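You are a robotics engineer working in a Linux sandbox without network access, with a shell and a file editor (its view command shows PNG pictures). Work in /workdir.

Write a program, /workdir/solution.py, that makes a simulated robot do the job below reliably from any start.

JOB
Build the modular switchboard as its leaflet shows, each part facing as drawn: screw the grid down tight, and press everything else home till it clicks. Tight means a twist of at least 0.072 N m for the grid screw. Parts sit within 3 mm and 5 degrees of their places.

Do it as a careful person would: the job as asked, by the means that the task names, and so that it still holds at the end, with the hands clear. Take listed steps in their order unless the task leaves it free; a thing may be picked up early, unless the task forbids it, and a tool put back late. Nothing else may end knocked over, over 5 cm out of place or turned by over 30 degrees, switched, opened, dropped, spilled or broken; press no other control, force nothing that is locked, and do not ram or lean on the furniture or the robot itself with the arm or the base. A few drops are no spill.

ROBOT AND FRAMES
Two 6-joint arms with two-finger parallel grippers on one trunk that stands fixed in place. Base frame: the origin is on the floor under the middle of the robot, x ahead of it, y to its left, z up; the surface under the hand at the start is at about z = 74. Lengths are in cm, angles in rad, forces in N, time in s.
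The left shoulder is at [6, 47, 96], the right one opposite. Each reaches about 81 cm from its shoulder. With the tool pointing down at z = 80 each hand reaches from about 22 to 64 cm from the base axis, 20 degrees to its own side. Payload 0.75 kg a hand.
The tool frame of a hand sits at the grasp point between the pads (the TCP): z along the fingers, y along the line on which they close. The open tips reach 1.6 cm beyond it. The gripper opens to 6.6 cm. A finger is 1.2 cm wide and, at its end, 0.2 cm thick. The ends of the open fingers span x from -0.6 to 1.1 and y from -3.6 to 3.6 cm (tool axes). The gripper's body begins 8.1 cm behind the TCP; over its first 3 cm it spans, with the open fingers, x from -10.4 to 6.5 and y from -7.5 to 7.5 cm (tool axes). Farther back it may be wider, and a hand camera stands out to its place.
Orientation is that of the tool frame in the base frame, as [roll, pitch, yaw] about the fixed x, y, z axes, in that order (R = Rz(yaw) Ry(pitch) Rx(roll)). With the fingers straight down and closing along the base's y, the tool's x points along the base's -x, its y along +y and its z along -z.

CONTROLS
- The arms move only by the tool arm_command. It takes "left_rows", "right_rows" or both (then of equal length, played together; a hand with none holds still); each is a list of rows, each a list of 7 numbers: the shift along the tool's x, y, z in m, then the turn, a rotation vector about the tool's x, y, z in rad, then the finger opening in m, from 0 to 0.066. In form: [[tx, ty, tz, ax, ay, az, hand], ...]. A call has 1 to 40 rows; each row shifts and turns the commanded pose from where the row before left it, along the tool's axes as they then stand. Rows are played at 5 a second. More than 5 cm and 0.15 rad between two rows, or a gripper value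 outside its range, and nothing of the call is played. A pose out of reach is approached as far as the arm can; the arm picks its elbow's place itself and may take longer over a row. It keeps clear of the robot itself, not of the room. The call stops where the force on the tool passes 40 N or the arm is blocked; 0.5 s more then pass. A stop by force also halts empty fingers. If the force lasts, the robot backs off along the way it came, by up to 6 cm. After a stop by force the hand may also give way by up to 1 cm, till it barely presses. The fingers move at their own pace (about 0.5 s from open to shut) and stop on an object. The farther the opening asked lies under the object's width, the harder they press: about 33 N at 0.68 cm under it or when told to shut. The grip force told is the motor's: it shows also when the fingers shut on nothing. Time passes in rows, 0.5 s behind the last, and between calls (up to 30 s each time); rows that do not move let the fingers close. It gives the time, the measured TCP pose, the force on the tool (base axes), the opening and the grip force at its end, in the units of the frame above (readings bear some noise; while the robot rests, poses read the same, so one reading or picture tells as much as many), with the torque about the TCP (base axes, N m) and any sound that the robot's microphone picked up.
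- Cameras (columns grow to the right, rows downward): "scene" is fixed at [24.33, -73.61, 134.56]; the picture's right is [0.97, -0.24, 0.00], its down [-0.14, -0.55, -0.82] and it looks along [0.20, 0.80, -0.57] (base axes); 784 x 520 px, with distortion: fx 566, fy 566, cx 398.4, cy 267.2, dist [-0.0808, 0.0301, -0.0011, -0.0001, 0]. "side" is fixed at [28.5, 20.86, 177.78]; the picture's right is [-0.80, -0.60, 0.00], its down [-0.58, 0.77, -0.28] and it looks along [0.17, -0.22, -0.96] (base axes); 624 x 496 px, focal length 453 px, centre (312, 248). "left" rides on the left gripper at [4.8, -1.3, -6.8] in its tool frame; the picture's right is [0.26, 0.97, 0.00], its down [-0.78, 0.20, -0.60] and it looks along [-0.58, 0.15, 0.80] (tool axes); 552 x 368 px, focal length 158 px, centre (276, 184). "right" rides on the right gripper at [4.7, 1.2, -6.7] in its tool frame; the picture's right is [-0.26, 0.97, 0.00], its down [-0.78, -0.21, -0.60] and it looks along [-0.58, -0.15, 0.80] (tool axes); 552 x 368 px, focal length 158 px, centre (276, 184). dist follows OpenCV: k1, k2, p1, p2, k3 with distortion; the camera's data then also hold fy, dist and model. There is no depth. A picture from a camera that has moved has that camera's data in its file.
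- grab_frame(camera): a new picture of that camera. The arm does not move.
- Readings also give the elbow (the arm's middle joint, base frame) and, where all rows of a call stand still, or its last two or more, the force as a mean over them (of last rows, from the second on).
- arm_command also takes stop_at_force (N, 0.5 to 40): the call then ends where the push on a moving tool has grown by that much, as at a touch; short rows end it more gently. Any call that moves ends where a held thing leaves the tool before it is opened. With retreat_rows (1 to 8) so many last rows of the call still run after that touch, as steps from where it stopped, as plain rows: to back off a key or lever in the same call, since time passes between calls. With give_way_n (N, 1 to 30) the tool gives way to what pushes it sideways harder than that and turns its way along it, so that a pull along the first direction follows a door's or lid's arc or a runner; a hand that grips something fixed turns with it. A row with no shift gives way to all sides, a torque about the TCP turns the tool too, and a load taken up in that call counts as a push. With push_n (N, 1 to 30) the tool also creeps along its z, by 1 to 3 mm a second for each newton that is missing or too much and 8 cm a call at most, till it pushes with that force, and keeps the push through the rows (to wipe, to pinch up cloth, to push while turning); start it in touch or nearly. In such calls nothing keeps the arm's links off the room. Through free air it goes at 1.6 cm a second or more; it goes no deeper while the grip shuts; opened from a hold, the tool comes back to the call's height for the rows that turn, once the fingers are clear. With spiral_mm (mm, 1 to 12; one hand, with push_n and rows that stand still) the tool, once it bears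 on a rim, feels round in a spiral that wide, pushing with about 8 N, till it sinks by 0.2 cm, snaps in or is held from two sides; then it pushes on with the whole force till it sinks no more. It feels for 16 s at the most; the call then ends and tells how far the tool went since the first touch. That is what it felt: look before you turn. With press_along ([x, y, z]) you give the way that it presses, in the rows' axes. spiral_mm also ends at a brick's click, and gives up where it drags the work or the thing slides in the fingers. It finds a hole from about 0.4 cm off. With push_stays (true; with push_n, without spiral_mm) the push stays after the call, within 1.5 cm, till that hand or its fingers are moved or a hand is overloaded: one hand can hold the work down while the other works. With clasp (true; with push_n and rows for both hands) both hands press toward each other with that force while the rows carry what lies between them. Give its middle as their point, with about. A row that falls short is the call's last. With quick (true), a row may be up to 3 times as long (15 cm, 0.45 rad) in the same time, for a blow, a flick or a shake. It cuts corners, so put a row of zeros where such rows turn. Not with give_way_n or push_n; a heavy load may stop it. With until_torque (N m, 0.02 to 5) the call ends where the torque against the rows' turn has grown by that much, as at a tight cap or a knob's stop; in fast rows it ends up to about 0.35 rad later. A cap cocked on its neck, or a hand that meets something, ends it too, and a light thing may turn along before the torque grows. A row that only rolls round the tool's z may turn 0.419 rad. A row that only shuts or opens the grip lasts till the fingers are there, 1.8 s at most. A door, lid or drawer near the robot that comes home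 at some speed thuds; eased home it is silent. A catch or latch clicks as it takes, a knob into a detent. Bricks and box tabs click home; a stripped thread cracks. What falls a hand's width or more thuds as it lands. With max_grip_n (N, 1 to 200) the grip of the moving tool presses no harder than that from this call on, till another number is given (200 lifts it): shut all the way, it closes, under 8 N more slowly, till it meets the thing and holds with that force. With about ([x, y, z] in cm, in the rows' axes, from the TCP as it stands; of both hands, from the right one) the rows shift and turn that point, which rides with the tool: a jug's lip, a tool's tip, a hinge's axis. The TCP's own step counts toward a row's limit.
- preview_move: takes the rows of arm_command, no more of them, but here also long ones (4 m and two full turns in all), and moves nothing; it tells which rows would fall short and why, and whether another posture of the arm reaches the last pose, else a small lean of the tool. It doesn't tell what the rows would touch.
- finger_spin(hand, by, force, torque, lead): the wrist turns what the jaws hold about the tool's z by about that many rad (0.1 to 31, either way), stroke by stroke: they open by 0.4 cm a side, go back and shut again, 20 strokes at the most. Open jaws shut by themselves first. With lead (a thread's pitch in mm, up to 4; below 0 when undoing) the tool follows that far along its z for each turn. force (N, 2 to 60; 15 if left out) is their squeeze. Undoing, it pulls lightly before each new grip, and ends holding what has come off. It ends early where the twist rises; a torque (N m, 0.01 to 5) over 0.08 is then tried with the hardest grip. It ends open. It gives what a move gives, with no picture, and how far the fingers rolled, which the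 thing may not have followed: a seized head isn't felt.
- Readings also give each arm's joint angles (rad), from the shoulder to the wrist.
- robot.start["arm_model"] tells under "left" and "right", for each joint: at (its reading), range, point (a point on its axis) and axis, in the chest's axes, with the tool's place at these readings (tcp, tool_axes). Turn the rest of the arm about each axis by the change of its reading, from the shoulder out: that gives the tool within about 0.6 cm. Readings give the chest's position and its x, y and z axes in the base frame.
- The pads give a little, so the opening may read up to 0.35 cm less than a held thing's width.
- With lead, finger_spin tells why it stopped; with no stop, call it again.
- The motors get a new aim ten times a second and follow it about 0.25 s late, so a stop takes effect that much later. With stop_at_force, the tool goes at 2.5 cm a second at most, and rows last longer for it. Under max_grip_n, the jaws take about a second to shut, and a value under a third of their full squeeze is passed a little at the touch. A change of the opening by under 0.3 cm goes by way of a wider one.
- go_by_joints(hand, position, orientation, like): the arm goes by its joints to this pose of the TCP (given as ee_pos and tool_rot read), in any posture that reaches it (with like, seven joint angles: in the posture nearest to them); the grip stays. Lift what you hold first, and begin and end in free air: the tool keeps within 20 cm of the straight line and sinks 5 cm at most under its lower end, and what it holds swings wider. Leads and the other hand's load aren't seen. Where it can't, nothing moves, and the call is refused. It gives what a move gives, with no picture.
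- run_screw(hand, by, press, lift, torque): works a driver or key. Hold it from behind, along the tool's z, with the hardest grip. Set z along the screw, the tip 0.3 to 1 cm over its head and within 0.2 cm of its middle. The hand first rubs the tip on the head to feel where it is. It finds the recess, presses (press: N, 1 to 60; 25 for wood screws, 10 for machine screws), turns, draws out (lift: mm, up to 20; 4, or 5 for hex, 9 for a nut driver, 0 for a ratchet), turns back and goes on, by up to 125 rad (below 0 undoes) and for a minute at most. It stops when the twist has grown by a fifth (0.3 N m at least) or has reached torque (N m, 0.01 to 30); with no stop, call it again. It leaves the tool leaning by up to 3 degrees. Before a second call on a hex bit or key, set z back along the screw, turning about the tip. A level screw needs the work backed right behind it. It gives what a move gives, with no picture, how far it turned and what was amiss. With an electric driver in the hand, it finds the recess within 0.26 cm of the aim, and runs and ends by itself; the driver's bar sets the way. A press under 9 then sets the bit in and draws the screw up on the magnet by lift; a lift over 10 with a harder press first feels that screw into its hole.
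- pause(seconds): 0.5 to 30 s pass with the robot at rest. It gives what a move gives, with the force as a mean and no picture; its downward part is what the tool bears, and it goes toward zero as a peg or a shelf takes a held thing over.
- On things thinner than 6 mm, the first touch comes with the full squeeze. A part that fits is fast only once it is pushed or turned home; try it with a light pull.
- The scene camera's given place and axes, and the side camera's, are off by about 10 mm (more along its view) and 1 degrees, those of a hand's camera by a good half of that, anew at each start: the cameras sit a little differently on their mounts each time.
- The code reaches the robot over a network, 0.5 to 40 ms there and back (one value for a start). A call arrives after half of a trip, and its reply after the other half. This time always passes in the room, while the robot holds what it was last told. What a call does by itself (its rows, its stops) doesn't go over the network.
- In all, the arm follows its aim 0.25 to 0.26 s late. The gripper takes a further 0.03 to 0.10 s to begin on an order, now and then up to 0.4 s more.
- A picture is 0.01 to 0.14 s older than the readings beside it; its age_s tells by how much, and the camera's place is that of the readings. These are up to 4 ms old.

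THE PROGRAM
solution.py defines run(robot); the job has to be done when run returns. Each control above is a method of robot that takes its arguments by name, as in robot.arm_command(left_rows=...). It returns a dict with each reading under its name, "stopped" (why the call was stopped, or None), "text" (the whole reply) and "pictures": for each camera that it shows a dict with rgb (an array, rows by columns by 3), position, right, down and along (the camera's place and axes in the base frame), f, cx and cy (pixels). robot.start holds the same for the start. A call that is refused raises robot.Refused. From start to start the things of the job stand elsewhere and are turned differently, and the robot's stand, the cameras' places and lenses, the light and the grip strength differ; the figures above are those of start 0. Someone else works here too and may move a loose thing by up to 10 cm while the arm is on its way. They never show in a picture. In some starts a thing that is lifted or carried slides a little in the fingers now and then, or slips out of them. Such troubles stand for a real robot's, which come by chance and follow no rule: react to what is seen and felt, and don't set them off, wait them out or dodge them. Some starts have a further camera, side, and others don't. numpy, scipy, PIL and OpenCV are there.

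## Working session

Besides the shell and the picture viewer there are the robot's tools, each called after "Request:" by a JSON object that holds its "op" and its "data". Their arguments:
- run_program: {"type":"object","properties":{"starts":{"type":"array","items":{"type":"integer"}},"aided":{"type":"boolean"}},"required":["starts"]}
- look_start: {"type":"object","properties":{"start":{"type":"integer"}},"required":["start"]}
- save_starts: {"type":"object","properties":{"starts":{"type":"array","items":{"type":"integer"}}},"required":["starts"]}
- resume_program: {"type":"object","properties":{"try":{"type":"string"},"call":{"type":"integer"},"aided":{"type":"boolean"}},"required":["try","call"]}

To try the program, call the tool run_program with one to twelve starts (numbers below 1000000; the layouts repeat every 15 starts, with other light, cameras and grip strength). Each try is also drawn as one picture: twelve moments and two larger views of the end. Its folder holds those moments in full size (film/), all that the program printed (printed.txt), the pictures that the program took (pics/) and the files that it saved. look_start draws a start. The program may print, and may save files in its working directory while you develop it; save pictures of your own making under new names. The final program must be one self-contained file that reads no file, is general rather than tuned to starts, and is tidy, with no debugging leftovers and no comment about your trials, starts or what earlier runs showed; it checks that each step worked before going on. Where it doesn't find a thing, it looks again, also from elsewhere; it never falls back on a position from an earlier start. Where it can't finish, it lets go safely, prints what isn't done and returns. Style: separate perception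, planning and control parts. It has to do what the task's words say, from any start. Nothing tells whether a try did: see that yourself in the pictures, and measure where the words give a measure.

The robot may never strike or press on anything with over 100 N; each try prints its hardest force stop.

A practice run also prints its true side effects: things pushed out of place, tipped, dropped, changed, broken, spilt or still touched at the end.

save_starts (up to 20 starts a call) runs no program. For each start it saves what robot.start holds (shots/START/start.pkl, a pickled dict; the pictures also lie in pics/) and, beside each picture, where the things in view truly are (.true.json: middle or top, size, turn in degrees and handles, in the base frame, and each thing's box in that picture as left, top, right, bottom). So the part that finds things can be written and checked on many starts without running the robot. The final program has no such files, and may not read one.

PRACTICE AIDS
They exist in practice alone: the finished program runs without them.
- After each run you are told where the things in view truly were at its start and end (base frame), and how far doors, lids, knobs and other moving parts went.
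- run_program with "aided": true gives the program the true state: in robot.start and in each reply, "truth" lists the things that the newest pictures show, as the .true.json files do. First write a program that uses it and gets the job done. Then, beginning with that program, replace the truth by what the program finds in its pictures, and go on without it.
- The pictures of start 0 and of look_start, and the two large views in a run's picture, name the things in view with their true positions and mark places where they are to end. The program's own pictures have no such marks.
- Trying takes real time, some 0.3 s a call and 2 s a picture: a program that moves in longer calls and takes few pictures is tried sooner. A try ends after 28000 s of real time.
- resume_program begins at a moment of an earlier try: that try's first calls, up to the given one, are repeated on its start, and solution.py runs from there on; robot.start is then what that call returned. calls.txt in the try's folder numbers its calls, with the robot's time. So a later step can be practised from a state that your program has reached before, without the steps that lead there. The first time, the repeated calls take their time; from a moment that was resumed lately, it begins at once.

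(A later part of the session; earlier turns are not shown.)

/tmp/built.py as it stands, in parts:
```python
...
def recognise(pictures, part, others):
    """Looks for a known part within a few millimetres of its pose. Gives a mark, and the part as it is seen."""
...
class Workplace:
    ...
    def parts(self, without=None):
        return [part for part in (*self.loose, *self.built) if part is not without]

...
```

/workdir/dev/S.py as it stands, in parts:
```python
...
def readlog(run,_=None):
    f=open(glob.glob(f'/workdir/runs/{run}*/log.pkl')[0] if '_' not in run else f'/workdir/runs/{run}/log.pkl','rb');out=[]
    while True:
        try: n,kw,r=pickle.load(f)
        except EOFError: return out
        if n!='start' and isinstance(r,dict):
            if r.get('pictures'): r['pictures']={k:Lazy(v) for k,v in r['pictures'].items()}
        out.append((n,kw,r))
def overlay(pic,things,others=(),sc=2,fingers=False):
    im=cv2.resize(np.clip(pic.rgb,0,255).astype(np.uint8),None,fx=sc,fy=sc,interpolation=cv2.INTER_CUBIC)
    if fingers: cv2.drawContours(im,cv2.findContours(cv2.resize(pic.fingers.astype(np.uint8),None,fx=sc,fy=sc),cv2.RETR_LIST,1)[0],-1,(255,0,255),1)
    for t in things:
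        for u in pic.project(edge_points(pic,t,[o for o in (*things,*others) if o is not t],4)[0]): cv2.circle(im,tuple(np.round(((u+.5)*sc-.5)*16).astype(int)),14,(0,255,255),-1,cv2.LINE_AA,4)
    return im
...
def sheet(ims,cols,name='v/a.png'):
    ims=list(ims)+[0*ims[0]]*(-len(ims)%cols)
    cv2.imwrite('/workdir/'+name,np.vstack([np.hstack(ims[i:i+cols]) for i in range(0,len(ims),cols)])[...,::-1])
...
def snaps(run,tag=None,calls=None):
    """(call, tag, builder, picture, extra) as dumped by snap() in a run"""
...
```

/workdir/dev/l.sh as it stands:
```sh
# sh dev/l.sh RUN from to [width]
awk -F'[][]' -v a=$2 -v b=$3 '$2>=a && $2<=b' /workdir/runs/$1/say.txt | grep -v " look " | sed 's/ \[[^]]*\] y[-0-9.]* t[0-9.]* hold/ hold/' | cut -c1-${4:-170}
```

Request:
{"op": "run_program", "data": {"starts": [90,91,92,93,94,95,96,97,98,99,100,101]}}

```text
start 90: the program ran to its end; ended at 2787 s after 1921 calls; force stops 0; side effects: none; picture: runs/068_start90/film.png
truly, at the start (base frame, cm): grey module grid middle [46.2, 29.0, 77.6], turned -90.0 degrees; blue neutral bar middle [63.4, -24.4, 75.9], turned 100.0 degrees; green earth bar middle [64.2, -16.2, 75.9], turned 2.0 degrees; grid screw middle [36.2, -9.9, 74.9], turned 55.0 degrees; grid screw middle [51.0, -24.6, 76.1], turned -160.0 degrees; amber indicator module middle [44.2, -21.4, 76.9], turned 79.0 degrees; white rocker switch middle [48.7, -15.3, 76.9], turned -62.0 degrees; white rocker switch middle [42.2, -14.8, 76.9], turned -164.0 degrees; white rocker switch middle [38.3, -32.8, 76.9], turned 166.0 degrees; fan regulator middle [58.2, -33.0, 77.4], turned -90.0 degrees; red power switch middle [44.9, -34.1, 76.9], turned 104.0 degrees; socket module middle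 [56.7, -26.5, 76.9], turned -178.0 degrees; cream blank module middle [50.9, -34.8, 76.9], turned 155.0 degrees; white rocker switch middle [54.9, -19.7, 76.9], turned -4.0 degrees; grey bell push middle [38.5, -21.8, 76.9], turned 4.0 degrees; white cover plate middle [61.8, 29.0, 77.7], turned -90.0 degrees
truly, at the end (base frame, cm): grey module grid middle [50.3, 1.9, 79.5], turned -91.0 degrees; blue neutral bar middle [53.3, 1.9, 76.5], turned 90.0 degrees; green earth bar middle [47.3, 1.9, 76.5], turned 90.0 degrees; amber indicator module middle [53.7, 7.5, 79.3], turned 89.0 degrees; white rocker switch middle [46.9, -1.4, 79.4], turned -91.0 degrees; white rocker switch middle [53.6, 3.0, 79.4], turned -91.0 degrees; white rocker switch middle [53.6, 5.2, 79.4], turned -91.0 degrees; fan regulator middle [53.6, -2.6, 79.9], turned -91.0 degrees; red power switch middle [47.0, 7.6, 79.4], turned -91.0 degrees; socket module middle [46.9, 4.2, 79.4], turned -91.0 degrees; cream blank module middle [46.9, 0.8, 79.3], turned -90.0 degrees; white rocker switch middle [53.6, 0.7, 79.4], turned -91.0 degrees; grey bell push middle [46.8, -3.7, 79.4], turned -91.0 degrees; white cover plate middle [50.3, 1.9, 80.6], turned -91.0 degrees; black regulator knob middle [53.6, -2.6, 81.8], turned -90.0 degrees; blue plug middle [44.4, -50.2, 75.8], turned -90.0 degrees
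A grid screw took a twist of 0.15 N m.
A grid screw took a twist of 0.23 N m.
The switchboard is built.

start 91: the program ran to its end; ended at 1815 s after 1393 calls; force stops 0; side effects: none; picture: runs/068_start91/film.png
truly, at the start (base frame, cm): grey module grid middle [36.2, 29.0, 77.6], turned -90.0 degrees; blue neutral bar middle [52.2, -18.5, 75.9], turned -90.0 degrees; green earth bar middle [57.2, -18.5, 75.9], turned -90.0 degrees; grid screw middle [46.6, -26.8, 76.1], turned 159.0 degrees; grid screw middle [54.9, -10.8, 76.1], turned 31.0 degrees; amber indicator module middle [36.4, -33.0, 76.9], turned 134.0 degrees; white rocker switch middle [30.6, -13.4, 76.9], turned -138.0 degrees; white rocker switch middle [40.0, -27.4, 76.9], turned -90.0 degrees; white rocker switch middle [26.7, -6.2, 75.7], turned -2.0 degrees; fan regulator middle [51.6, -26.8, 77.4], turned -89.0 degrees; red power switch middle [32.5, -27.4, 76.9], turned -90.0 degrees; socket module middle [42.3, -20.7, 76.9], turned -10.0 degrees; cream blank module middle [29.3, -36.9, 76.9], turned 103.0 degrees; white rocker switch middle [43.4, -14.3, 76.9], turned -132.0 degrees; grey bell push middle [33.8, -22.0, 76.9], turned 25.0 degrees; white cover plate middle [51.8, 29.0, 77.7], turned -90.0 degrees
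truly, at the end (base frame, cm): grey module grid middle [40.1, 1.8, 79.5], turned -90.0 degrees; blue neutral bar middle [43.1, 1.9, 76.5], turned -91.0 degrees; green earth bar middle [37.1, 1.9, 76.5], turned -90.0 degrees; amber indicator module middle [43.4, 7.4, 79.4], turned 89.0 degrees; white rocker switch middle [43.4, 0.7, 79.4], turned -90.0 degrees; white rocker switch middle [43.4, 2.9, 79.4], turned -90.0 degrees; white rocker switch middle [43.4, 5.2, 79.4], turned -90.0 degrees; fan regulator middle [43.4, -2.7, 79.9], turned -90.0 degrees; red power switch middle [36.7, 7.5, 79.4], turned -90.0 degrees; socket module middle [36.7, 4.1, 79.4], turned -91.0 degrees; cream blank module middle [36.7, 0.7, 79.4], turned 90.0 degrees; white rocker switch middle [36.7, -1.5, 79.4], turned -90.0 degrees; grey bell push middle [36.7, -3.8, 79.4], turned -90.0 degrees; white cover plate middle [40.1, 1.9, 80.6], turned -90.0 degrees; black regulator knob middle [43.4, -2.7, 81.8], turned -119.0 degrees; blue plug middle [34.4, -50.2, 75.8], turned -90.0 degrees
A grid screw took a twist of 0.16 N m.
A grid screw took a twist of 0.21 N m.
The switchboard is built.

start 92: the program ran to its end; ended at 2018 s after 1476 calls; force stops 0; side effects: none; picture: runs/068_start92/film.png
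truly, at the start (base frame, cm): grey module grid middle [36.2, 34.0, 77.6], turned -90.0 degrees; blue neutral bar middle [49.0, -8.7, 75.9], turned -26.0 degrees; green earth bar middle [57.2, -13.5, 75.9], turned -90.0 degrees; amber indicator module middle [29.7, -4.2, 76.9], turned 1.0 degrees; white rocker switch middle [46.8, -15.8, 76.9], turned 17.0 degrees; white rocker switch middle [38.6, -23.8, 76.9], turned -100.0 degrees; white rocker switch middle [30.1, -30.6, 76.9], turned -177.0 degrees; fan regulator middle [39.5, -15.4, 77.4], turned 30.0 degrees; red power switch middle [32.5, -22.4, 76.9], turned -90.0 degrees; socket module middle [31.2, -16.7, 76.9], turned -55.0 degrees; cream blank module middle [35.8, -31.4, 76.9], turned -138.0 degrees; white rocker switch middle [38.8, -8.3, 76.9], turned 104.0 degrees; grey bell push middle [28.5, 17.0, 76.9], turned 129.0 degrees; white cover plate middle [51.8, 34.0, 77.7], turned -90.0 degrees; black regulator knob middle [46.9, -24.5, 75.9], turned -80.0 degrees; wooden wall box middle [40.2, 7.0, 77.7], turned -90.0 degrees
truly, at the end (base frame, cm): grey module grid middle [40.1, 6.9, 79.5], turned -90.0 degrees; blue neutral bar middle [43.1, 6.9, 76.5], turned 90.0 degrees; green earth bar middle [37.1, 6.9, 76.5], turned -90.0 degrees; amber indicator module middle [43.6, 12.5, 79.3], turned -90.0 degrees; white rocker switch middle [36.8, 3.5, 79.4], turned -90.0 degrees; white rocker switch middle [43.5, 8.0, 79.4], turned -90.0 degrees; white rocker switch middle [43.5, 5.8, 79.4], turned -90.0 degrees; fan regulator middle [43.5, 2.4, 79.9], turned -90.0 degrees; red power switch middle [36.8, 12.5, 79.4], turned -90.0 degrees; socket module middle [36.8, 9.2, 79.4], turned -90.0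 degrees; cream blank module middle [36.7, 5.8, 79.4], turned -90.0 degrees; white rocker switch middle [43.5, 10.3, 79.4], turned -90.0 degrees; grey bell push middle [36.8, 1.3, 79.4], turned -90.0 degrees; white cover plate middle [40.1, 6.9, 80.6], turned -90.0 degrees; black regulator knob middle [43.5, 2.4, 81.8], turned 159.0 degrees; blue plug middle [34.4, -45.2, 75.8], turned -90.0 degrees
A grid screw took a twist of 0.15 N m.
A grid screw took a twist of 0.15 N m.
The switchboard is built.

start 93: the program ran to its end; ended at 2060 s after 1544 calls; force stops 0; side effects: none; picture: runs/068_start93/film.png
truly, at the start (base frame, cm): grey module grid middle [41.2, 29.0, 77.6], turned -90.0 degrees; blue neutral bar middle [33.5, 0.5, 75.9], turned -97.0 degrees; green earth bar middle [62.2, -18.5, 75.9], turned -90.0 degrees; grid screw middle [44.7, -27.7, 76.1], turned 43.0 degrees; amber indicator module middle [34.9, -19.5, 76.9], turned -159.0 degrees; white rocker switch middle [57.5, -11.7, 76.9], turned -68.0 degrees; white rocker switch middle [57.2, -18.7, 76.9], turned -156.0 degrees; white rocker switch middle [37.5, -33.6, 76.9], turned -90.0 degrees; fan regulator middle [54.1, -32.8, 77.4], turned -177.0 degrees; red power switch middle [39.8, -15.9, 76.9], turned -7.0 degrees; socket module middle [53.2, -25.5, 76.9], turned -90.0 degrees; cream blank module middle [46.1, -37.3, 76.9], turned 116.0 degrees; white rocker switch middle [47.9, -14.8, 76.9], turned -163.0 degrees; grey bell push middle [35.4, -26.6, 76.9], turned -112.0 degrees; white cover plate middle [56.8, 29.0, 77.7], turned -90.0 degrees; black regulator knob middle [60.7, -34.5, 75.9], turned 90.0 degrees
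truly, at the end (base frame, cm): grey module grid middle [45.2, 1.9, 79.5], turned -90.0 degrees; blue neutral bar middle [48.1, 1.9, 76.5], turned 90.0 degrees; green earth bar middle [42.1, 1.9, 76.5], turned -89.0 degrees; amber indicator module middle [48.5, 7.5, 79.4], turned 90.0 degrees; white rocker switch middle [41.8, -1.5, 79.4], turned -90.0 degrees; white rocker switch middle [48.5, 0.8, 79.4], turned -90.0 degrees; white rocker switch middle [48.5, 5.3, 79.4], turned -90.0 degrees; fan regulator middle [48.5, -2.6, 79.9], turned -90.0 degrees; red power switch middle [41.8, 7.5, 79.4], turned -89.0 degrees; socket module middle [41.8, 4.1, 79.4], turned -90.0 degrees; cream blank module middle [41.8, 0.8, 79.3], turned 90.0 degrees; white rocker switch middle [48.5, 3.0, 79.4], turned -90.0 degrees; grey bell push middle [41.8, -3.7, 79.4], turned -90.0 degrees; white cover plate middle [45.1, 1.9, 80.6], turned -90.0 degrees; black regulator knob middle [48.5, -2.6, 81.8], turned 90.0 degrees; blue plug middle [39.4, -50.2, 75.8], turned -90.0 degrees
A grid screw took a twist of 0.18 N m.
A grid screw took a twist of 0.15 N m.
The switchboard is built.

start 94: the program ran to its end; ended at 1874 s after 1339 calls; force stops 0; side effects: none; picture: runs/068_start94/film.png
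truly, at the start (base frame, cm): grey module grid middle [36.2, 34.0, 77.6], turned -90.0 degrees; blue neutral bar middle [54.1, -9.3, 75.9], turned 136.0 degrees; green earth bar middle [58.6, -23.3, 75.9], turned -91.0 degrees; grid screw middle [58.1, -32.1, 76.1], turned 111.0 degrees; grid screw middle [52.5, -17.4, 76.1], turned -160.0 degrees; amber indicator module middle [42.1, -14.2, 76.9], turned 93.0 degrees; white rocker switch middle [32.5, -10.0, 76.9], turned -90.0 degrees; white rocker switch middle [40.0, -22.4, 76.9], turned -90.0 degrees; white rocker switch middle [29.9, -27.6, 76.9], turned -125.0 degrees; fan regulator middle [48.2, -28.0, 77.4], turned -90.0 degrees; red power switch middle [32.5, -22.4, 76.9], turned -90.0 degrees; socket module middle [48.2, -20.5, 76.9], turned -90.0 degrees; cream blank module middle [41.5, -26.6, 76.9], turned -74.0 degrees; white rocker switch middle [40.0, -10.0, 76.9], turned -90.0 degrees; grey bell push middle [32.5, -16.2, 76.9], turned -90.0 degrees; white cover plate middle [51.8, 34.0, 77.7], turned -90.0 degrees
truly, at the end (base frame, cm): grey module grid middle [40.1, 6.9, 79.5], turned -90.0 degrees; blue neutral bar middle [43.1, 6.9, 76.5], turned -90.0 degrees; green earth bar middle [37.1, 6.9, 76.5], turned -90.0 degrees; amber indicator module middle [43.5, 12.6, 79.3], turned 90.0 degrees; white rocker switch middle [43.5, 10.3, 79.4], turned -89.0 degrees; white rocker switch middle [43.5, 5.8, 79.4], turned -90.0 degrees; white rocker switch middle [36.8, 3.5, 79.4], turned -89.0 degrees; fan regulator middle [43.5, 2.4, 79.9], turned -90.0 degrees; red power switch middle [36.8, 12.5, 79.4], turned -89.0 degrees; socket module middle [36.8, 9.2, 79.4], turned -90.0 degrees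; cream blank module middle [36.8, 5.8, 79.3], turned -89.0 degrees; white rocker switch middle [43.5, 8.1, 79.4], turned -90.0 degrees; grey bell push middle [36.8, 1.3, 79.4], turned -89.0 degrees; white cover plate middle [40.1, 6.9, 80.6], turned 90.0 degrees; black regulator knob middle [43.5, 2.4, 81.8], turned -101.0 degrees; blue plug middle [34.4, -45.2, 75.8], turned -90.0 degrees
A grid screw took a twist of 0.17 N m.
A grid screw took a twist of 0.20 N m.
The switchboard is built.

start 95: the program ran to its end; ended at 1866 s after 1362 calls; force stops 0; side effects: none; picture: runs/068_start95/film.png
truly, at the start (base frame, cm): grey module grid middle [36.2, 34.0, 77.6], turned -90.0 degrees; blue neutral bar middle [49.8, -8.9, 75.9], turned -54.0 degrees; green earth bar middle [57.2, -13.5, 75.9], turned -90.0 degrees; grid screw middle [56.4, -7.3, 76.1], turned 125.0 degrees; grid screw middle [53.4, -22.3, 76.1], turned 45.0 degrees; amber indicator module middle [43.7, -11.8, 76.9], turned -166.0 degrees; white rocker switch middle [30.6, -13.7, 76.9], turned -137.0 degrees; white rocker switch middle [26.9, -3.1, 75.7], turned -179.0 degrees; white rocker switch middle [32.5, -28.6, 76.9], turned -90.0 degrees; fan regulator middle [48.2, -28.0, 77.4], turned -90.0 degrees; red power switch middle [36.5, -15.6, 76.9], turned 12.0 degrees; socket module middle [45.2, -22.2, 76.9], turned -90.0 degrees; cream blank module middle [40.0, -28.6, 76.9], turned -90.0 degrees; white rocker switch middle [39.2, -22.5, 76.9], turned -156.0 degrees; grey bell push middle [28.5, 5.1, 76.9], turned -176.0 degrees; white cover plate middle [51.8, 34.0, 77.7], turned -90.0 degrees
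truly, at the end (base frame, cm): grey module grid middle [40.3, 6.9, 79.5], turned -90.0 degrees; blue neutral bar middle [43.3, 6.9, 76.5], turned -90.0 degrees; green earth bar middle [37.3, 6.9, 76.5], turned -90.0 degrees; amber indicator module middle [43.6, 12.5, 79.4], turned 90.0 degrees; white rocker switch middle [43.6, 5.8, 79.4], turned -90.0 degrees; white rocker switch middle [43.6, 10.3, 79.4], turned -90.0 degrees; white rocker switch middle [43.6, 8.0, 79.4], turned -89.0 degrees; fan regulator middle [43.6, 2.4, 79.9], turned -90.0 degrees; red power switch middle [36.9, 12.5, 79.4], turned -90.0 degrees; socket module middle [36.9, 9.1, 79.4], turned -90.0 degrees; cream blank module middle [36.9, 5.8, 79.4], turned -90.0 degrees; white rocker switch middle [36.9, 3.5, 79.4], turned -90.0 degrees; grey bell push middle [36.9, 1.3, 79.4], turned -90.0 degrees; white cover plate middle [40.3, 6.9, 80.6], turned 90.0 degrees; black regulator knob middle [43.6, 2.4, 81.8], turned 100.0 degrees; blue plug middle [34.4, -45.2, 75.8], turned -90.0 degrees
A grid screw took a twist of 0.15 N m.
A grid screw took a twist of 0.16 N m.
The switchboard is built.

start 96: the program ran to its end; ended at 2187 s after 1612 calls; force stops 0; side effects: none; picture: runs/068_start96/film.png
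truly, at the start (base frame, cm): grey module grid middle [36.2, 24.0, 77.6], turned -90.0 degrees; blue neutral bar middle [53.6, -17.1, 75.9], turned -177.0 degrees; green earth bar middle [57.2, -23.5, 75.9], turned -90.0 degrees; grid screw middle [50.8, -13.8, 76.1], turned -27.0 degrees; amber indicator module middle [31.3, -40.6, 76.9], turned -34.0 degrees; white rocker switch middle [33.7, -18.2, 76.9], turned 67.0 degrees; white rocker switch middle [40.0, -32.4, 76.9], turned -90.0 degrees; white rocker switch middle [29.9, -27.0, 76.9], turned 84.0 degrees; fan regulator middle [48.8, -39.3, 77.4], turned 155.0 degrees; red power switch middle [32.5, -32.4, 76.9], turned -90.0 degrees; socket module middle [49.0, -31.3, 76.9], turned 24.0 degrees; cream blank module middle [37.1, -26.5, 76.9], turned -30.0 degrees; white rocker switch middle [52.2, -22.0, 76.9], turned 146.0 degrees; grey bell push middle [46.1, -22.3, 76.9], turned -11.0 degrees; white cover plate middle [51.8, 24.0, 77.7], turned -90.0 degrees; black regulator knob middle [55.7, -39.5, 75.9], turned 90.0 degrees
truly, at the end (base frame, cm): grey module grid middle [40.1, -3.0, 79.5], turned -90.0 degrees; blue neutral bar middle [43.1, -3.1, 76.5], turned -90.0 degrees; green earth bar middle [37.1, -3.1, 76.5], turned -90.0 degrees; amber indicator module middle [43.5, 2.6, 79.3], turned -89.0 degrees; white rocker switch middle [36.8, -6.4, 79.4], turned -90.0 degrees; white rocker switch middle [43.5, -1.9, 79.4], turned -90.0 degrees; white rocker switch middle [43.4, 0.4, 79.4], turned -90.0 degrees; fan regulator middle [43.5, -7.5, 79.9], turned -90.0 degrees; red power switch middle [36.7, 2.6, 79.4], turned -89.0 degrees; socket module middle [36.7, -0.8, 79.4], turned -90.0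 degrees; cream blank module middle [36.8, -4.2, 79.4], turned -90.0 degrees; white rocker switch middle [43.5, -4.1, 79.4], turned -90.0 degrees; grey bell push middle [36.8, -8.7, 79.4], turned -90.0 degrees; white cover plate middle [40.1, -3.1, 80.6], turned -90.0 degrees; black regulator knob middle [43.5, -7.5, 81.8], turned 61.0 degrees; red plug middle [34.4, -48.6, 75.8], turned -90.0 degrees
A grid screw took a twist of 0.15 N m.
A grid screw took a twist of 0.16 N m.
The switchboard is built.

start 97: the program ran to its end; ended at 2473 s after 1804 calls; force stops 0; side effects: none; picture: runs/068_start97/film.png
truly, at the start (base frame, cm): grey module grid middle [36.2, 44.0, 77.6], turned -90.0 degrees; blue neutral bar middle [52.2, -3.5, 75.9], turned -90.0 degrees; green earth bar middle [57.2, -3.5, 75.9], turned -90.0 degrees; grid screw middle [53.5, -14.5, 76.1], turned 102.0 degrees; amber indicator module middle [40.0, -6.2, 76.9], turned -90.0 degrees; white rocker switch middle [29.1, 9.1, 76.9], turned -1.0 degrees; white rocker switch middle [28.5, -0.3, 76.9], turned -65.0 degrees; white rocker switch middle [29.0, -20.9, 76.9], turned -31.0 degrees; fan regulator middle [56.6, -21.2, 77.4], turned -115.0 degrees; red power switch middle [29.4, -13.9, 76.9], turned -75.0 degrees; socket module middle [48.2, -10.5, 76.9], turned -90.0 degrees; cream blank module middle [47.5, -3.3, 76.9], turned -140.0 degrees; white rocker switch middle [36.0, -18.0, 76.9], turned -172.0 degrees; grey bell push middle [50.2, -19.1, 76.9], turned -16.0 degrees; white cover plate middle [51.8, 44.0, 77.7], turned -90.0 degrees; black regulator knob middle [42.5, -19.4, 75.9], turned -97.0 degrees
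truly, at the end (base frame, cm): grey module grid middle [40.3, 16.9, 79.5], turned -90.0 degrees; blue neutral bar middle [43.3, 16.9, 76.5], turned -90.0 degrees; green earth bar middle [37.3, 16.9, 76.5], turned -90.0 degrees; amber indicator module middle [43.7, 22.5, 79.4], turned -90.0 degrees; white rocker switch middle [43.7, 20.3, 79.4], turned -90.0 degrees; white rocker switch middle [43.7, 18.0, 79.4], turned -90.0 degrees; white rocker switch middle [36.9, 13.6, 79.4], turned -90.0 degrees; fan regulator middle [43.6, 12.4, 79.9], turned -90.0 degrees; red power switch middle [37.0, 22.6, 79.4], turned -90.0 degrees; socket module middle [37.0, 19.2, 79.4], turned -90.0 degrees; cream blank module middle [36.9, 15.8, 79.4], turned -89.0 degrees; white rocker switch middle [43.6, 15.8, 79.4], turned -90.0 degrees; grey bell push middle [36.9, 11.3, 79.4], turned -90.0 degrees; white cover plate middle [40.3, 16.9, 80.6], turned -90.0 degrees; black regulator knob middle [43.6, 12.4, 81.8], turned -38.0 degrees; yellow plug middle [34.4, -41.8, 75.8], turned -90.0 degrees
A grid screw took a twist of 0.17 N m.
A grid screw took a twist of 0.17 N m.
The switchboard is built.

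start 98: the program ran to its end; ended at 1074 s after 836 calls; force stops 1, the hardest at 40 N; side effects: none; picture: runs/068_start98/film.png
truly, at the start (base frame, cm): grey module grid middle [46.2, 29.0, 77.6], turned -90.0 degrees; blue neutral bar middle [59.2, -14.2, 75.9], turned -170.0 degrees; green earth bar middle [61.2, -18.6, 75.9], turned -173.0 degrees; grid screw middle [65.4, -12.8, 76.1], turned 28.0 degrees; grid screw middle [68.4, -27.6, 76.1], turned 89.0 degrees; amber indicator module middle [50.0, -21.2, 76.9], turned -90.0 degrees; white rocker switch middle [41.5, -13.9, 76.9], turned -10.0 degrees; white rocker switch middle [50.0, -27.4, 76.9], turned -90.0 degrees; white rocker switch middle [40.5, -35.1, 76.9], turned 0.0 degrees; fan regulator middle [56.5, -33.8, 77.4], turned -70.0 degrees; red power switch middle [39.0, -27.1, 76.9], turned 143.0 degrees; socket module middle [59.7, -25.3, 76.9], turned -131.0 degrees; cream blank module middle [47.0, -33.6, 76.9], turned -158.0 degrees; white rocker switch middle [47.5, -13.8, 76.9], turned 128.0 degrees; grey bell push middle [36.7, -9.2, 75.7], turned 7.0 degrees; white cover plate middle [61.8, 29.0, 77.7], turned -90.0 degrees
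truly, at the end (base frame, cm): grey module grid middle [50.2, 2.0, 79.5], turned -90.0 degrees; blue neutral bar middle [53.2, 2.1, 76.5], turned -90.0 degrees; green earth bar middle [47.2, 2.1, 76.5], turned -90.0 degrees; grid screw middle [50.3, 11.1, 79.3], turned 62.0 degrees; grid screw middle [50.2, -6.9, 79.3], turned -143.0 degrees; amber indicator module middle [50.0, -21.2, 76.9], turned -90.0 degrees; white rocker switch middle [44.1, -25.4, 76.9], turned -180.0 degrees; white rocker switch middle [50.0, -27.4, 76.9], turned -90.0 degrees; white rocker switch middle [40.5, -35.1, 76.9], turned 0.0 degrees; fan regulator middle [56.5, -33.8, 77.4], turned -70.0 degrees; red power switch middle [39.0, -27.1, 76.9], turned 142.0 degrees; socket module middle [59.7, -25.3, 76.9], turned -131.0 degrees; cream blank module middle [47.0, -33.6, 76.9], turned -158.0 degrees; white rocker switch middle [47.5, -13.8, 76.9], turned 128.0 degrees; grey bell push middle [36.7, -9.2, 75.7], turned 7.0 degrees; white cover plate middle [61.8, 29.0, 77.7], turned -90.0 degrees
Stopped because the hand cannot take the screwdriver where it lies. Not done: tighten a grid screw, tighten a grid screw, put the screwdriver back, fit the amber indicator, fit the white rocker switch, fit the white rocker switch, fit the white rocker switch, fit the fan regulator, fit the red power switch, fit the socket, fit the cream blank, fit the white rocker switch, fit the grey bell push, fit the cover plate, fit the regulator knob

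start 99: the program ran to its end; ended at 1651 s after 843 calls; force stops 0; side effects: grid screw is still touched; picture: runs/068_start99/film.png
truly, at the start (base frame, cm): grey module grid middle [36.2, 34.0, 77.6], turned -90.0 degrees; blue neutral bar middle [52.2, -13.5, 75.9], turned -90.0 degrees; green earth bar middle [57.2, -13.5, 75.9], turned -90.0 degrees; grid screw middle [44.4, -13.5, 76.1], turned 26.0 degrees; grid screw middle [57.1, -28.6, 76.1], turned 48.0 degrees; amber indicator module middle [41.0, -18.3, 76.9], turned -97.0 degrees; white rocker switch middle [29.9, -9.7, 76.9], turned 5.0 degrees; white rocker switch middle [47.9, -8.8, 76.9], turned 24.0 degrees; white rocker switch middle [39.0, -32.3, 76.9], turned 89.0 degrees; fan regulator middle [40.6, -24.9, 77.4], turned 131.0 degrees; red power switch middle [33.5, -23.5, 76.9], turned -141.0 degrees; socket module middle [48.2, -20.5, 76.9], turned -90.0 degrees; cream blank module middle [28.9, -31.3, 76.9], turned 97.0 degrees; white rocker switch middle [36.7, -9.1, 76.9], turned 13.0 degrees; grey bell push middle [50.2, -29.9, 76.9], turned 37.0 degrees; white cover plate middle [51.8, 34.0, 77.7], turned -90.0 degrees
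truly, at the end (base frame, cm): grey module grid middle [40.4, 6.8, 79.5], turned -90.0 degrees; blue neutral bar middle [43.3, 6.9, 76.5], turned -90.0 degrees; green earth bar middle [37.3, 6.9, 76.5], turned -90.0 degrees; grid screw middle [40.3, -2.1, 79.3], turned 171.0 degrees; grid screw middle [34.4, 46.8, 104.5], turned -118.0 degrees; amber indicator module middle [41.0, -18.3, 76.9], turned -97.0 degrees; white rocker switch middle [29.9, -9.7, 76.9], turned 5.0 degrees; white rocker switch middle [47.9, -8.8, 76.9], turned 24.0 degrees; white rocker switch middle [39.0, -32.3, 76.9], turned 89.0 degrees; fan regulator middle [40.6, -24.9, 77.4], turned 131.0 degrees; red power switch middle [33.5, -23.5, 76.9], turned -141.0 degrees; socket module middle [48.2, -20.5, 76.9], turned -90.0 degrees; cream blank module middle [28.9, -31.3, 76.9], turned 97.0 degrees; white rocker switch middle [46.1, -14.4, 76.9], turned 120.0 degrees; grey bell push middle [50.2, -29.9, 76.9], turned 37.0 degrees; white cover plate middle [51.8, 34.0, 77.7], turned -90.0 degrees
Stopped because there is no place to put the grid screw down. Not done: fit the grid screw, centre the grid, tighten a grid screw, tighten a grid screw, put the screwdriver back, fit the amber indicator, fit the white rocker switch, fit the white rocker switch, fit the white rocker switch, fit the fan regulator, fit the red power switch, fit the socket, fit the cream blank, fit the white rocker switch, fit the grey bell push, fit the cover plate, fit the regulator knob

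start 100: the program ran to its end; ended at 1801 s after 1291 calls; force stops 0; side effects: none; picture: runs/068_start100/film.png
truly, at the start (base frame, cm): grey module grid middle [36.2, 24.0, 77.6], turned -90.0 degrees; blue neutral bar middle [52.2, -23.5, 75.9], turned -90.0 degrees; green earth bar middle [57.2, -23.5, 75.9], turned -90.0 degrees; amber indicator module middle [37.9, -25.2, 76.9], turned 108.0 degrees; white rocker switch middle [32.8, -25.9, 76.9], turned 4.0 degrees; white rocker switch middle [40.0, -32.4, 76.9], turned -90.0 degrees; white rocker switch middle [42.5, -19.3, 76.9], turned 107.0 degrees; fan regulator middle [50.3, -39.0, 77.4], turned -120.0 degrees; red power switch middle [29.6, -19.6, 76.9], turned -55.0 degrees; socket module middle [46.9, -25.9, 76.9], turned 57.0 degrees; cream blank module middle [40.1, -36.3, 76.9], turned -90.0 degrees; white rocker switch middle [49.3, -33.4, 76.9], turned 92.0 degrees; grey bell push middle [28.3, -12.6, 76.9], turned -90.0 degrees; white cover plate middle [51.8, 24.0, 77.7], turned -90.0 degrees; black regulator knob middle [53.6, -17.0, 75.9], turned 178.0 degrees; wooden wall box middle [40.2, -3.0, 77.7], turned -90.0 degrees
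truly, at the end (base frame, cm): grey module grid middle [40.1, -3.0, 79.5], turned -90.0 degrees; blue neutral bar middle [43.1, -3.0, 76.5], turned 89.0 degrees; green earth bar middle [37.1, -3.0, 76.5], turned -90.0 degrees; amber indicator module middle [43.4, 2.7, 79.3], turned 90.0 degrees; white rocker switch middle [43.4, -1.8, 79.4], turned -90.0 degrees; white rocker switch middle [43.4, -4.1, 79.4], turned -90.0 degrees; white rocker switch middle [43.4, 0.4, 79.4], turned -90.0 degrees; fan regulator middle [43.4, -7.5, 79.9], turned -90.0 degrees; red power switch middle [36.7, 2.6, 79.4], turned -90.0 degrees; socket module middle [36.7, -0.7, 79.4], turned -90.0 degrees; cream blank module middle [36.7, -4.1, 79.3], turned -90.0 degrees; white rocker switch middle [36.7, -6.4, 79.4], turned -90.0 degrees; grey bell push middle [36.7, -8.6, 79.4], turned -90.0 degrees; white cover plate middle [40.1, -3.0, 80.6], turned 90.0 degrees; black regulator knob middle [43.4, -7.5, 81.8], turned 166.0 degrees; red plug middle [34.4, -48.6, 75.8], turned -90.0 degrees
A grid screw took a twist of 0.17 N m.
A grid screw took a twist of 0.15 N m.
The switchboard is built.

start 101: the program ran to its end; ended at 2300 s after 1634 calls; force stops 0; side effects: none; picture: runs/068_start101/film.png
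truly, at the start (base frame, cm): grey module grid middle [41.2, 44.0, 77.6], turned -90.0 degrees; blue neutral bar middle [57.2, -3.5, 75.9], turned -90.0 degrees; green earth bar middle [62.2, -3.5, 75.9], turned -90.0 degrees; grid screw middle [31.6, -17.8, 74.9], turned 118.0 degrees; grid screw middle [31.4, 0.6, 74.9], turned 15.0 degrees; amber indicator module middle [51.1, -4.9, 76.9], turned 86.0 degrees; white rocker switch middle [37.5, 0.0, 76.9], turned -90.0 degrees; white rocker switch middle [40.9, -17.4, 76.9], turned -97.0 degrees; white rocker switch middle [60.9, -20.9, 76.9], turned 99.0 degrees; fan regulator middle [53.2, -18.0, 77.4], turned -90.0 degrees; red power switch middle [33.4, 8.7, 76.9], turned 144.0 degrees; socket module middle [53.2, -10.5, 76.9], turned -90.0 degrees; cream blank module middle [57.3, 3.3, 76.9], turned 59.0 degrees; white rocker switch middle [44.6, -5.3, 76.9], turned 119.0 degrees; grey bell push middle [35.1, -19.5, 76.9], turned 165.0 degrees; white cover plate middle [56.8, 44.0, 77.7], turned -90.0 degrees
truly, at the end (base frame, cm): grey module grid middle [45.3, 16.9, 79.5], turned -90.0 degrees; blue neutral bar middle [48.2, 16.9, 76.5], turned 90.0 degrees; green earth bar middle [42.2, 16.9, 76.5], turned -90.0 degrees; amber indicator module middle [48.6, 22.6, 79.3], turned 90.0 degrees; white rocker switch middle [48.6, 20.3, 79.4], turned -90.0 degrees; white rocker switch middle [48.6, 15.8, 79.4], turned -90.0 degrees; white rocker switch middle [41.9, 13.5, 79.4], turned -90.0 degrees; fan regulator middle [48.6, 12.4, 79.9], turned -90.0 degrees; red power switch middle [41.9, 22.5, 79.4], turned -89.0 degrees; socket module middle [41.9, 19.2, 79.4], turned -90.0 degrees; cream blank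 module middle [41.9, 15.8, 79.3], turned -90.0 degrees; white rocker switch middle [48.6, 18.1, 79.4], turned -90.0 degrees; grey bell push middle [41.9, 11.3, 79.4], turned -90.0 degrees; white cover plate middle [45.2, 16.9, 80.6], turned -90.0 degrees; black regulator knob middle [48.6, 12.4, 81.8], turned -41.0 degrees; yellow plug middle [39.4, -41.8, 75.8], turned -90.0 degrees
A grid screw took a twist of 0.15 N m.
A grid screw took a twist of 0.17 N m.
The switchboard is built.
```

```bash
cd /workdir; grep -n "SEAT 7" -A200 runs/068_start98/say.txt | grep -v " look " | cut -d: -f2- | cut -d- -f2- | cut -c1-190 | head -70; grep "found screwdriver" runs/068_start9[08]/say.txt
```

```text
[792] SEAT 7 tighten a grid screw call 791 t 993.7
[792] PLAN driver 3.83 [15.24 -9.69 0.67] [[-0.91 0. -0.42] [17.74 0. 9.04]] [0.5 1.15 0.74 0.18 0.72 1.8 ]
[796] confirm screwdriver 0.72 <28 -5 2|-0.0 0.0 1.0> 0.0
[799] confirm screwdriver 0.76 <-20 18 0|-0.0 0.0 -1.4> 0.0
 the force on the tool passed its limit at 40 N (the readings are from after the stop)
[801] at <-40 -32 81|0.3 0.5 -1.1> [-3. 3.2 2.3]
[801] lost screwdriver [15.32 -9.55 0.69] y5.1 t87.0
[801] FAILURE something keeps the hand from the screwdriver
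[820] identify screwdriver [15.33 -9.7 0.68] y-0.2 t87.1 [15.25 -9.71 0.79] y-0.5 t87.4
[820] found screwdriver [15.25 -9.71 0.79] y-0.5 t87.4 0.0
[820] FAILURE the hand cannot take the screwdriver where it lies
[821] FAILURE the hand cannot take the screwdriver where it lies
[822] FAILURE the hand cannot take the screwdriver where it lies
[823] FAILURE the hand cannot take the screwdriver where it lies
[824] FAILURE the hand cannot take the screwdriver where it lies
[825] FAILURE the hand cannot take the screwdriver where it lies
[826] FAILURE the hand cannot take the screwdriver where it lies
[827] FAILURE the hand cannot take the screwdriver where it lies
[828] FAILURE the hand cannot take the screwdriver where it lies
[829] FAILURE the hand cannot take the screwdriver where it lies
[830] FAILURE the hand cannot take the screwdriver where it lies
[831] FAILURE the hand cannot take the screwdriver where it lies
[832] FAILURE the hand cannot take the screwdriver where it lies
[836] END clock 1074.3 real 1446.1 cpu 150.66 MB 244
runs/068_start90/say.txt:[135] found screwdriver [15.34 -9.69 0.63] y0.2 t86.8 0.0
runs/068_start98/say.txt:[135] found screwdriver [15.24 -9.69 0.67] y-0.4 t86.9 0.0
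runs/068_start98/say.txt:[820] found screwdriver [15.25 -9.71 0.79] y-0.5 t87.4 0.0
```

```bash
cd /workdir && grep "SEAT 5" -A600 runs/068_start99/say.txt | grep -v " look \| dab \| above " | cut -c1-190 | head -90
```

```text
[411] SEAT 5 fit the grid screw call 411 t 564.1
[411] PLAN grid screw [16.99 -35.65 -0.02] y-0.0 t0.0 right 10.33 True tool [16.74 -35.21 2.75] y-60.0 t42.0 [-0.25 8.56 6.42] y60.0 t42.0
[415] confirm grid screw 0.63 <-7 47 -0|0.0 -0.0 -0.0> 0.0
[420] confirm grid screw 0.61 <-15 20 -0|0.0 0.0 -0.0> 0.0
[422] at <2 -3 -7|0.1 -0.2 -0.1> [8.2 5. -3.3]
[423] width 0.0
[425] FAILURE the fingers missed the grid screw
[426] PLAN grid screw [16.77 -34.98 -0.02] y-0.0 t0.0 right 11.35 True tool [16.77 -35.48 2.75] y90.0 t42.0 [-0.25 8.56 6.42] y60.0 t42.0
[430] confirm grid screw 0.0
[430] lost grid screw [16.77 -34.98 -0.02] y-0.0 t0.0
[430] FAILURE the grid screw is not where it was
[449] identify grid screw [17. -36.33 0.21] y60.0 t80.6 [17. -36.23 0.21] y60.0 t80.6
[449] found grid screw [17. -36.23 0.21] y60.0 t80.6 0.0
[449] PLAN grid screw [17. -36.23 0.21] y60.0 t80.6 right 51.87 [-5.65 -26.78 0.2 ] y-150.0 t80.6 tool [18.17 -37. 1.63] y165.0 t2.6 [-6.34 -25.58 1.62] y-60.0 t2.6
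[452] confirm grid screw 0.73 <-2 -1 -1|-0.4 -0.3 1.1> 0.0
[455] confirm grid screw 0.63 <8 -15 -3|-1.8 -3.0 1.1> 0.0
[457] at <2 -6 4|-0.0 -0.0 0.1> [-12.4 -3.4 2.5]
[460] held 35 47 <5 -43 -3|5.2 -0.2 14.9> w 0.81
[468] set down <4 10 20|0.2 -0.2 -0.1> [-0.8 -1. 11. ]
[470] PLAN grid screw [-5.65 -26.78 0.2 ] y-150.0 t80.6 right 26.02 True tool [-6.87 -24.67 1.61] y120.0 t26.6 [-0.86 8.5 6.29] y30.0 t54.0
[473] confirm grid screw 0.85 <6 -15 0|1.7 1.4 -2.3> 0.0
[473] lost red power switch [-6.66 -30.6 -0.01] y-51.0 t0.3
[473] FAILURE the grid screw or a part beside it lies otherwise than it seemed
[492] identify red power switch [-6.66 -30.56 0. ] y-51.1 t0.1 [-6.68 -30.52 -0.07] y-51.2 t0.1
[492] found red power switch [-6.68 -30.52 -0.07] y-51.2 t0.1 0.0
[492] PLAN grid screw [-5.59 -26.92 0.2 ] y-152.3 t78.4 right 25.27 True tool [-6.69 -24.81 1.71] y117.9 t24.4 [-0.86 8.5 6.29] y30.0 t54.0
[495] confirm grid screw 1.01 <8 -11 -0|-5.4 -2.9 0.3> 0.0
[495] lost red power switch [-6.68 -30.52 -0.07] y-51.2 t0.1
[495] FAILURE the grid screw or a part beside it lies otherwise than it seemed
[514] identify red power switch [-6.66 -30.57 -0.01] y-51.2 t0.1 [-6.68 -30.54 -0.02] y-51.4 t0.2
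[514] found red power switch [-6.68 -30.54 -0.02] y-51.4 t0.2 0.0
[514] PLAN grid screw [-5.51 -27.04 0.2 ] y-152.1 t84.6 right 28.07 True tool [-6.69 -24.79 1.44] y118.2 t30.6 [-0.86 8.5 6.29] y30.0 t54.0
[517] confirm grid screw 0.94 <12 2 -1|-4.3 -2.2 -0.1> 0.0
[517] lost red power switch [-6.68 -30.54 -0.02] y-51.4 t0.2
[517] FAILURE the grid screw or a part beside it lies otherwise than it seemed
[536] identify red power switch [-6.66 -30.55 -0.01] y-51.0 t0.1 [-6.69 -30.56 -0.01] y-51.1 t0.2
[536] found red power switch [-6.69 -30.56 -0.01] y-51.1 t0.2 0.0
[536] PLAN grid screw [-5.39 -27.02 0.19] y-152.2 t89.4 right 54.4 [-5.65 -26.78 0.2 ] y-150.0 t80.6 tool [-6.38 -25.12 1.58] y117.8 t5.4 [-6.6 -25.13 1.9 ] y120.0 t3.4
[539] confirm grid screw 0.81 <-2 8 -0|-0.5 -0.2 1.3> 0.0
[542] confirm grid screw 0.66 <-1 -3 -2|-0.2 -0.1 -1.6> 0.0
[544] at <6 8 6|0.2 -0.1 -0.1> [1.8 1.5 3.9]
[547] held 25 36 <-2 -5 -2|5.5 -0.0 0.0> w 0.78
[554] set down <1 -5 -2|-0.1 -0.0 -0.3> [-3.3 -4.6 4.2]
[556] PLAN grid screw [-5.65 -26.78 0.2 ] y-150.0 t80.6 right 26.02 True tool [-6.87 -24.67 1.61] y120.0 t26.6 [-0.86 8.5 6.29] y30.0 t54.0
[559] confirm grid screw 0.91 <7 25 -0|-1.2 -0.8 0.5> 0.0
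[559] lost red power switch [-6.69 -30.56 -0.01] y-51.1 t0.2
[559] FAILURE the grid screw or a part beside it lies otherwise than it seemed
[578] identify red power switch [-6.66 -30.55 -0.02] y-51.0 t0.1 [-6.66 -30.55 -0.05] y-51.2 t0.2
[578] found red power switch [-6.66 -30.55 -0.05] y-51.2 t0.2 0.0
[578] PLAN grid screw [-5.58 -26.53 0.2 ] y-149.5 t82.1 right 26.68 True tool [-6.84 -24.39 1.54] y120.5 t28.1 [-0.86 8.5 6.29] y30.0 t54.0
[581] confirm grid screw 0.81 <7 -8 0|3.8 2.1 0.8> 0.0
[581] lost red power switch [-6.66 -30.55 -0.05] y-51.2 t0.2
[581] FAILURE the grid screw or a part beside it lies otherwise than it seemed
[600] identify red power switch [-6.67 -30.56 -0.01] y-51.1 t0.0 [-6.69 -30.57 -0.01] y-51.1 t0.1
[600] found red power switch [-6.69 -30.57 -0.01] y-51.1 t0.1 0.0
[600] PLAN grid screw [-5.51 -26.61 0.2 ] y-148.7 t77.8 right 16.14 True tool [-6.78 -24.54 1.45] y121.2 t23.8 [-0.62 8.64 6.29] y30.0 t54.0
[603] confirm grid screw 0.79 <9 -9 -1|-5.5 -3.0 -1.9> 0.0
[603] lost red power switch [-6.69 -30.57 -0.01] y-51.1 t0.1
[603] FAILURE the grid screw or a part beside it lies otherwise than it seemed
[622] identify red power switch [-6.67 -30.56 -0. ] y-51.0 t0.1 [-6.67 -30.53 -0.06] y-51.1 t0.2
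[622] found red power switch [-6.67 -30.53 -0.06] y-51.1 t0.2 0.0
[622] PLAN grid screw [-5.42 -26.7 0.19] y-150.5 t84.0 right 27.64 True tool [-6.66 -24.51 1.45] y119.4 t30.0 [-0.86 8.5 6.29] y30.0 t54.0
[625] confirm grid screw 0.91 <1 -9 -0|-4.1 -2.1 -1.6> 0.0
[625] lost red power switch [-6.67 -30.53 -0.06] y-51.1 t0.2
[625] FAILURE the grid screw or a part beside it lies otherwise than it seemed
[644] identify red power switch [-6.66 -30.55 -0.01] y-51.2 t0.0 [-6.67 -30.53 -0.04] y-51.1 t0.2
[644] found red power switch [-6.67 -30.53 -0.04] y-51.1 t0.2 0.0
[644] PLAN white rocker switch [-3.47 -16.13 -0.01] y102.7 t0.2 right 5.01 [ 5.9 -21.5 0. ] y-150.0 t0.0 tool [-3.15 -16.05 4.12] y12.7 t0.2 [ 5.73 -21.21 4.13] y120.0 t0.0
[647] confirm white rocker switch 1.16 <-7 -0 -1|0.1 0.0 0.0> 5.28
[650] confirm white rocker switch 1.16 <2 -1 -0|0.0 0.0 0.0> 7.82
[652] at <-6 -12 -0|-0.4 0.2 0.0> [3.8 5.2 -2.6]
[655] held 63 64 <-1 1 -2|-0.3 -0.2 0.2> w 4.38
[662] set down <-4 7 -13|0.1 0.1 -0.1> [-3.4 -2. 0. ]
[664] PLAN grid screw [-5.41 -26.79 0.18] y-152.1 t88.6 right 53.85 [-3.1 -19.4 0.2] y180.0 t80.6 tool [-6.4 -24.91 1.6 ] y117.9 t4.6 [-3.1 -17.5 1.9] y90.0 t3.4
[667] confirm grid screw 0.72 <-11 2 -0|-1.4 -0.7 0.0> 0.0
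[670] confirm grid screw 0.87 <2 6 1|-0.9 -0.5 3.0> 0.0
[673] at <6 8 10|0.2 -0.2 -0.1> [1.3 1.3 4.4]
[676] held 21 35 <1 3 1|-1.0 -0.1 0.3> w 0.78
[683] set down <1 2 -6|-0.2 0.1 0.0> [-5. -5.8 2.9]
[685] PLAN grid screw [-3.1 -19.4 0.2] y180.0 t80.6 left 25.29 True tool [-3.1 -16.96 1.61] y90.0 t26.6 [-0.99 9. 6.29] y-0.0 t54.0
[690] confirm grid screw 0.66 <11 1 -1|-4.7 -0.3 1.8> 0.0
[695] confirm grid screw 0.81 <0 -2 -1|-4.0 -0.2 0.3> 0.0
[697] at <72 -25 176|-1.3 0.3 1.9> [-1. 3.7 21.7]
[697] lost grid screw [-2.98 -19.41 0.18] y-177.9 t89.3
[697] FAILURE something keeps the hand from the grid screw
[716] identify grid screw [ 4.12 -25.45 0. ] y-0.0 t0.0 None
[725] identify grid screw [-2.93 -19.3 0.23] y179.9 t85.9 [-2.93 -19.09 0.21] y180.0 t80.6
[725] found grid screw [-2.93 -19.09 0.21] y180.0 t80.6 0.0
[725] PLAN grid screw [-2.93 -19.09 0.21] y180.0 t80.6 left 25.13 True tool [-2.93 -16.65 1.62] y90.0 t26.6 [-0.99 9. 6.29] y-0.0 t54.0
[728] confirm grid screw 0.95 <-7 -13 1|4.7 0.1 -0.3> 0.0
```

```bash
cd /workdir && sh dev/l.sh 068_start99 726 850 | grep -v " dab \| above " | cut -c1-170 | uniq -f1 | head -50; cat > /tmp/a.py <<'E'
from dev.S import *
import dev.S as S,re;S._SAY[0]=''
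ims=[]
for run,cs in (('068_start98',{796,799}),):
    for i,t,J,p,x in snaps(run,'confirm',cs):
        m,seen=recognise([p],x,[J.box,*J.parts(x)])
        ims.append(overlay(p,[seen],sc=2))
LG=readlog('068_start98')
for i in range(796,803):
    r=LG[i][2]
    if isinstance(r,dict) and LG[i][0]!='grab_frame': print(i,LG[i][0],r['left_ee_pos'],r['left_contact_force'],r['left_ft_torque'],r['left_width'],r.get('stopped'))
sheet(ims,1)
E
python3 - < /tmp/a.py
```

```text
[728] confirm grid screw 0.95 <-7 -13 1|4.7 0.1 -0.3> 0.0
[731] confirm grid screw 0.77 <3 -45 -0|-7.0 0.0 0.0> 0.0
[733] at <3 -8 9|-0.3 -0.1 -0.1> [-4. 4.5 2.3]
[736] held 32 38 <-56 3 35|-0.9 1.1 0.0> w 0.78
[739] no tip 0.15
[742] align 2.3 0.62 <62 31 179|3.4 1.5 0.0> box 289 300 hold 31 38 <2 15 -1|-5.5 0.2 0.1> -0.37
[744] align 2.3 0.06 <-6 2 -9|-0.0 0.5 0.0> box 346 368 hold 31 38 <2 15 -1|-5.5 0.2 0.1> -0.37
[752] gauge -0.17
[754] align 1.7 0.3 <-15 -30 -1|-0.3 -0.0 0.0> box 342 370 hold 31 38 <2 15 -1|-5.5 0.2 0.1> -0.54
[756] align 1.7 0.08 <-8 2 -6|0.1 0.3 0.0> box 326 358 hold 31 38 <2 15 -1|-5.5 0.2 0.1> -0.54
[819] no tip 0.13
[822] align 2.3 0.63 <63 38 189|3.5 1.0 0.0> box 290 297 hold 31 38 <-39 14 76|-77.3 -6.2 -53.7> -0.41
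[824] align 2.3 0.08 <2 8 7|0.0 0.2 0.0> box 333 367 hold 31 38 <-39 14 76|-77.3 -6.2 -53.7> -0.41
[834] gauge -0.5
[836] turned -0.68 -0.92 [0.83 9.13 6.59] y5.1 t54.9 [0.13 8.77 4.89] y0.1 t0.4
[836] FAILURE the grid screw has shifted in the fingers
[837] FAILURE there is no place to put the grid screw down
[843] END clock 1651.3 real 2051.57 cpu 546.4 MB 240
797 arm_command [64.2, 11.75, 78.37] [-9.0, 4.5, 1.6] [0.02, 0.21, -0.04] 4.14 None
798 go_by_joints [64.24, 11.68, 78.27] [-9.9, 5.6, 1.1] [-0.03, -0.17, 0.03] 4.14 None
800 arm_command [64.8, 11.56, 77.56] [-28.5, 17.0, 17.0] [0.01, 0.55, -0.44] 4.37 None
801 go_by_joints [64.85, 11.57, 77.64] [-3.0, 3.2, 2.3] [0.03, 0.06, -0.1] 4.49 stopped (left hand): the force on the tool passed its limit at 40 N (the readings are from after the stop); the commanded pose is now the measured one
802 arm_command [65.29, 11.39, 83.37] [2.7, -1.0, -3.4] [-0.06, -0.05, 0.01] 4.07 None
```

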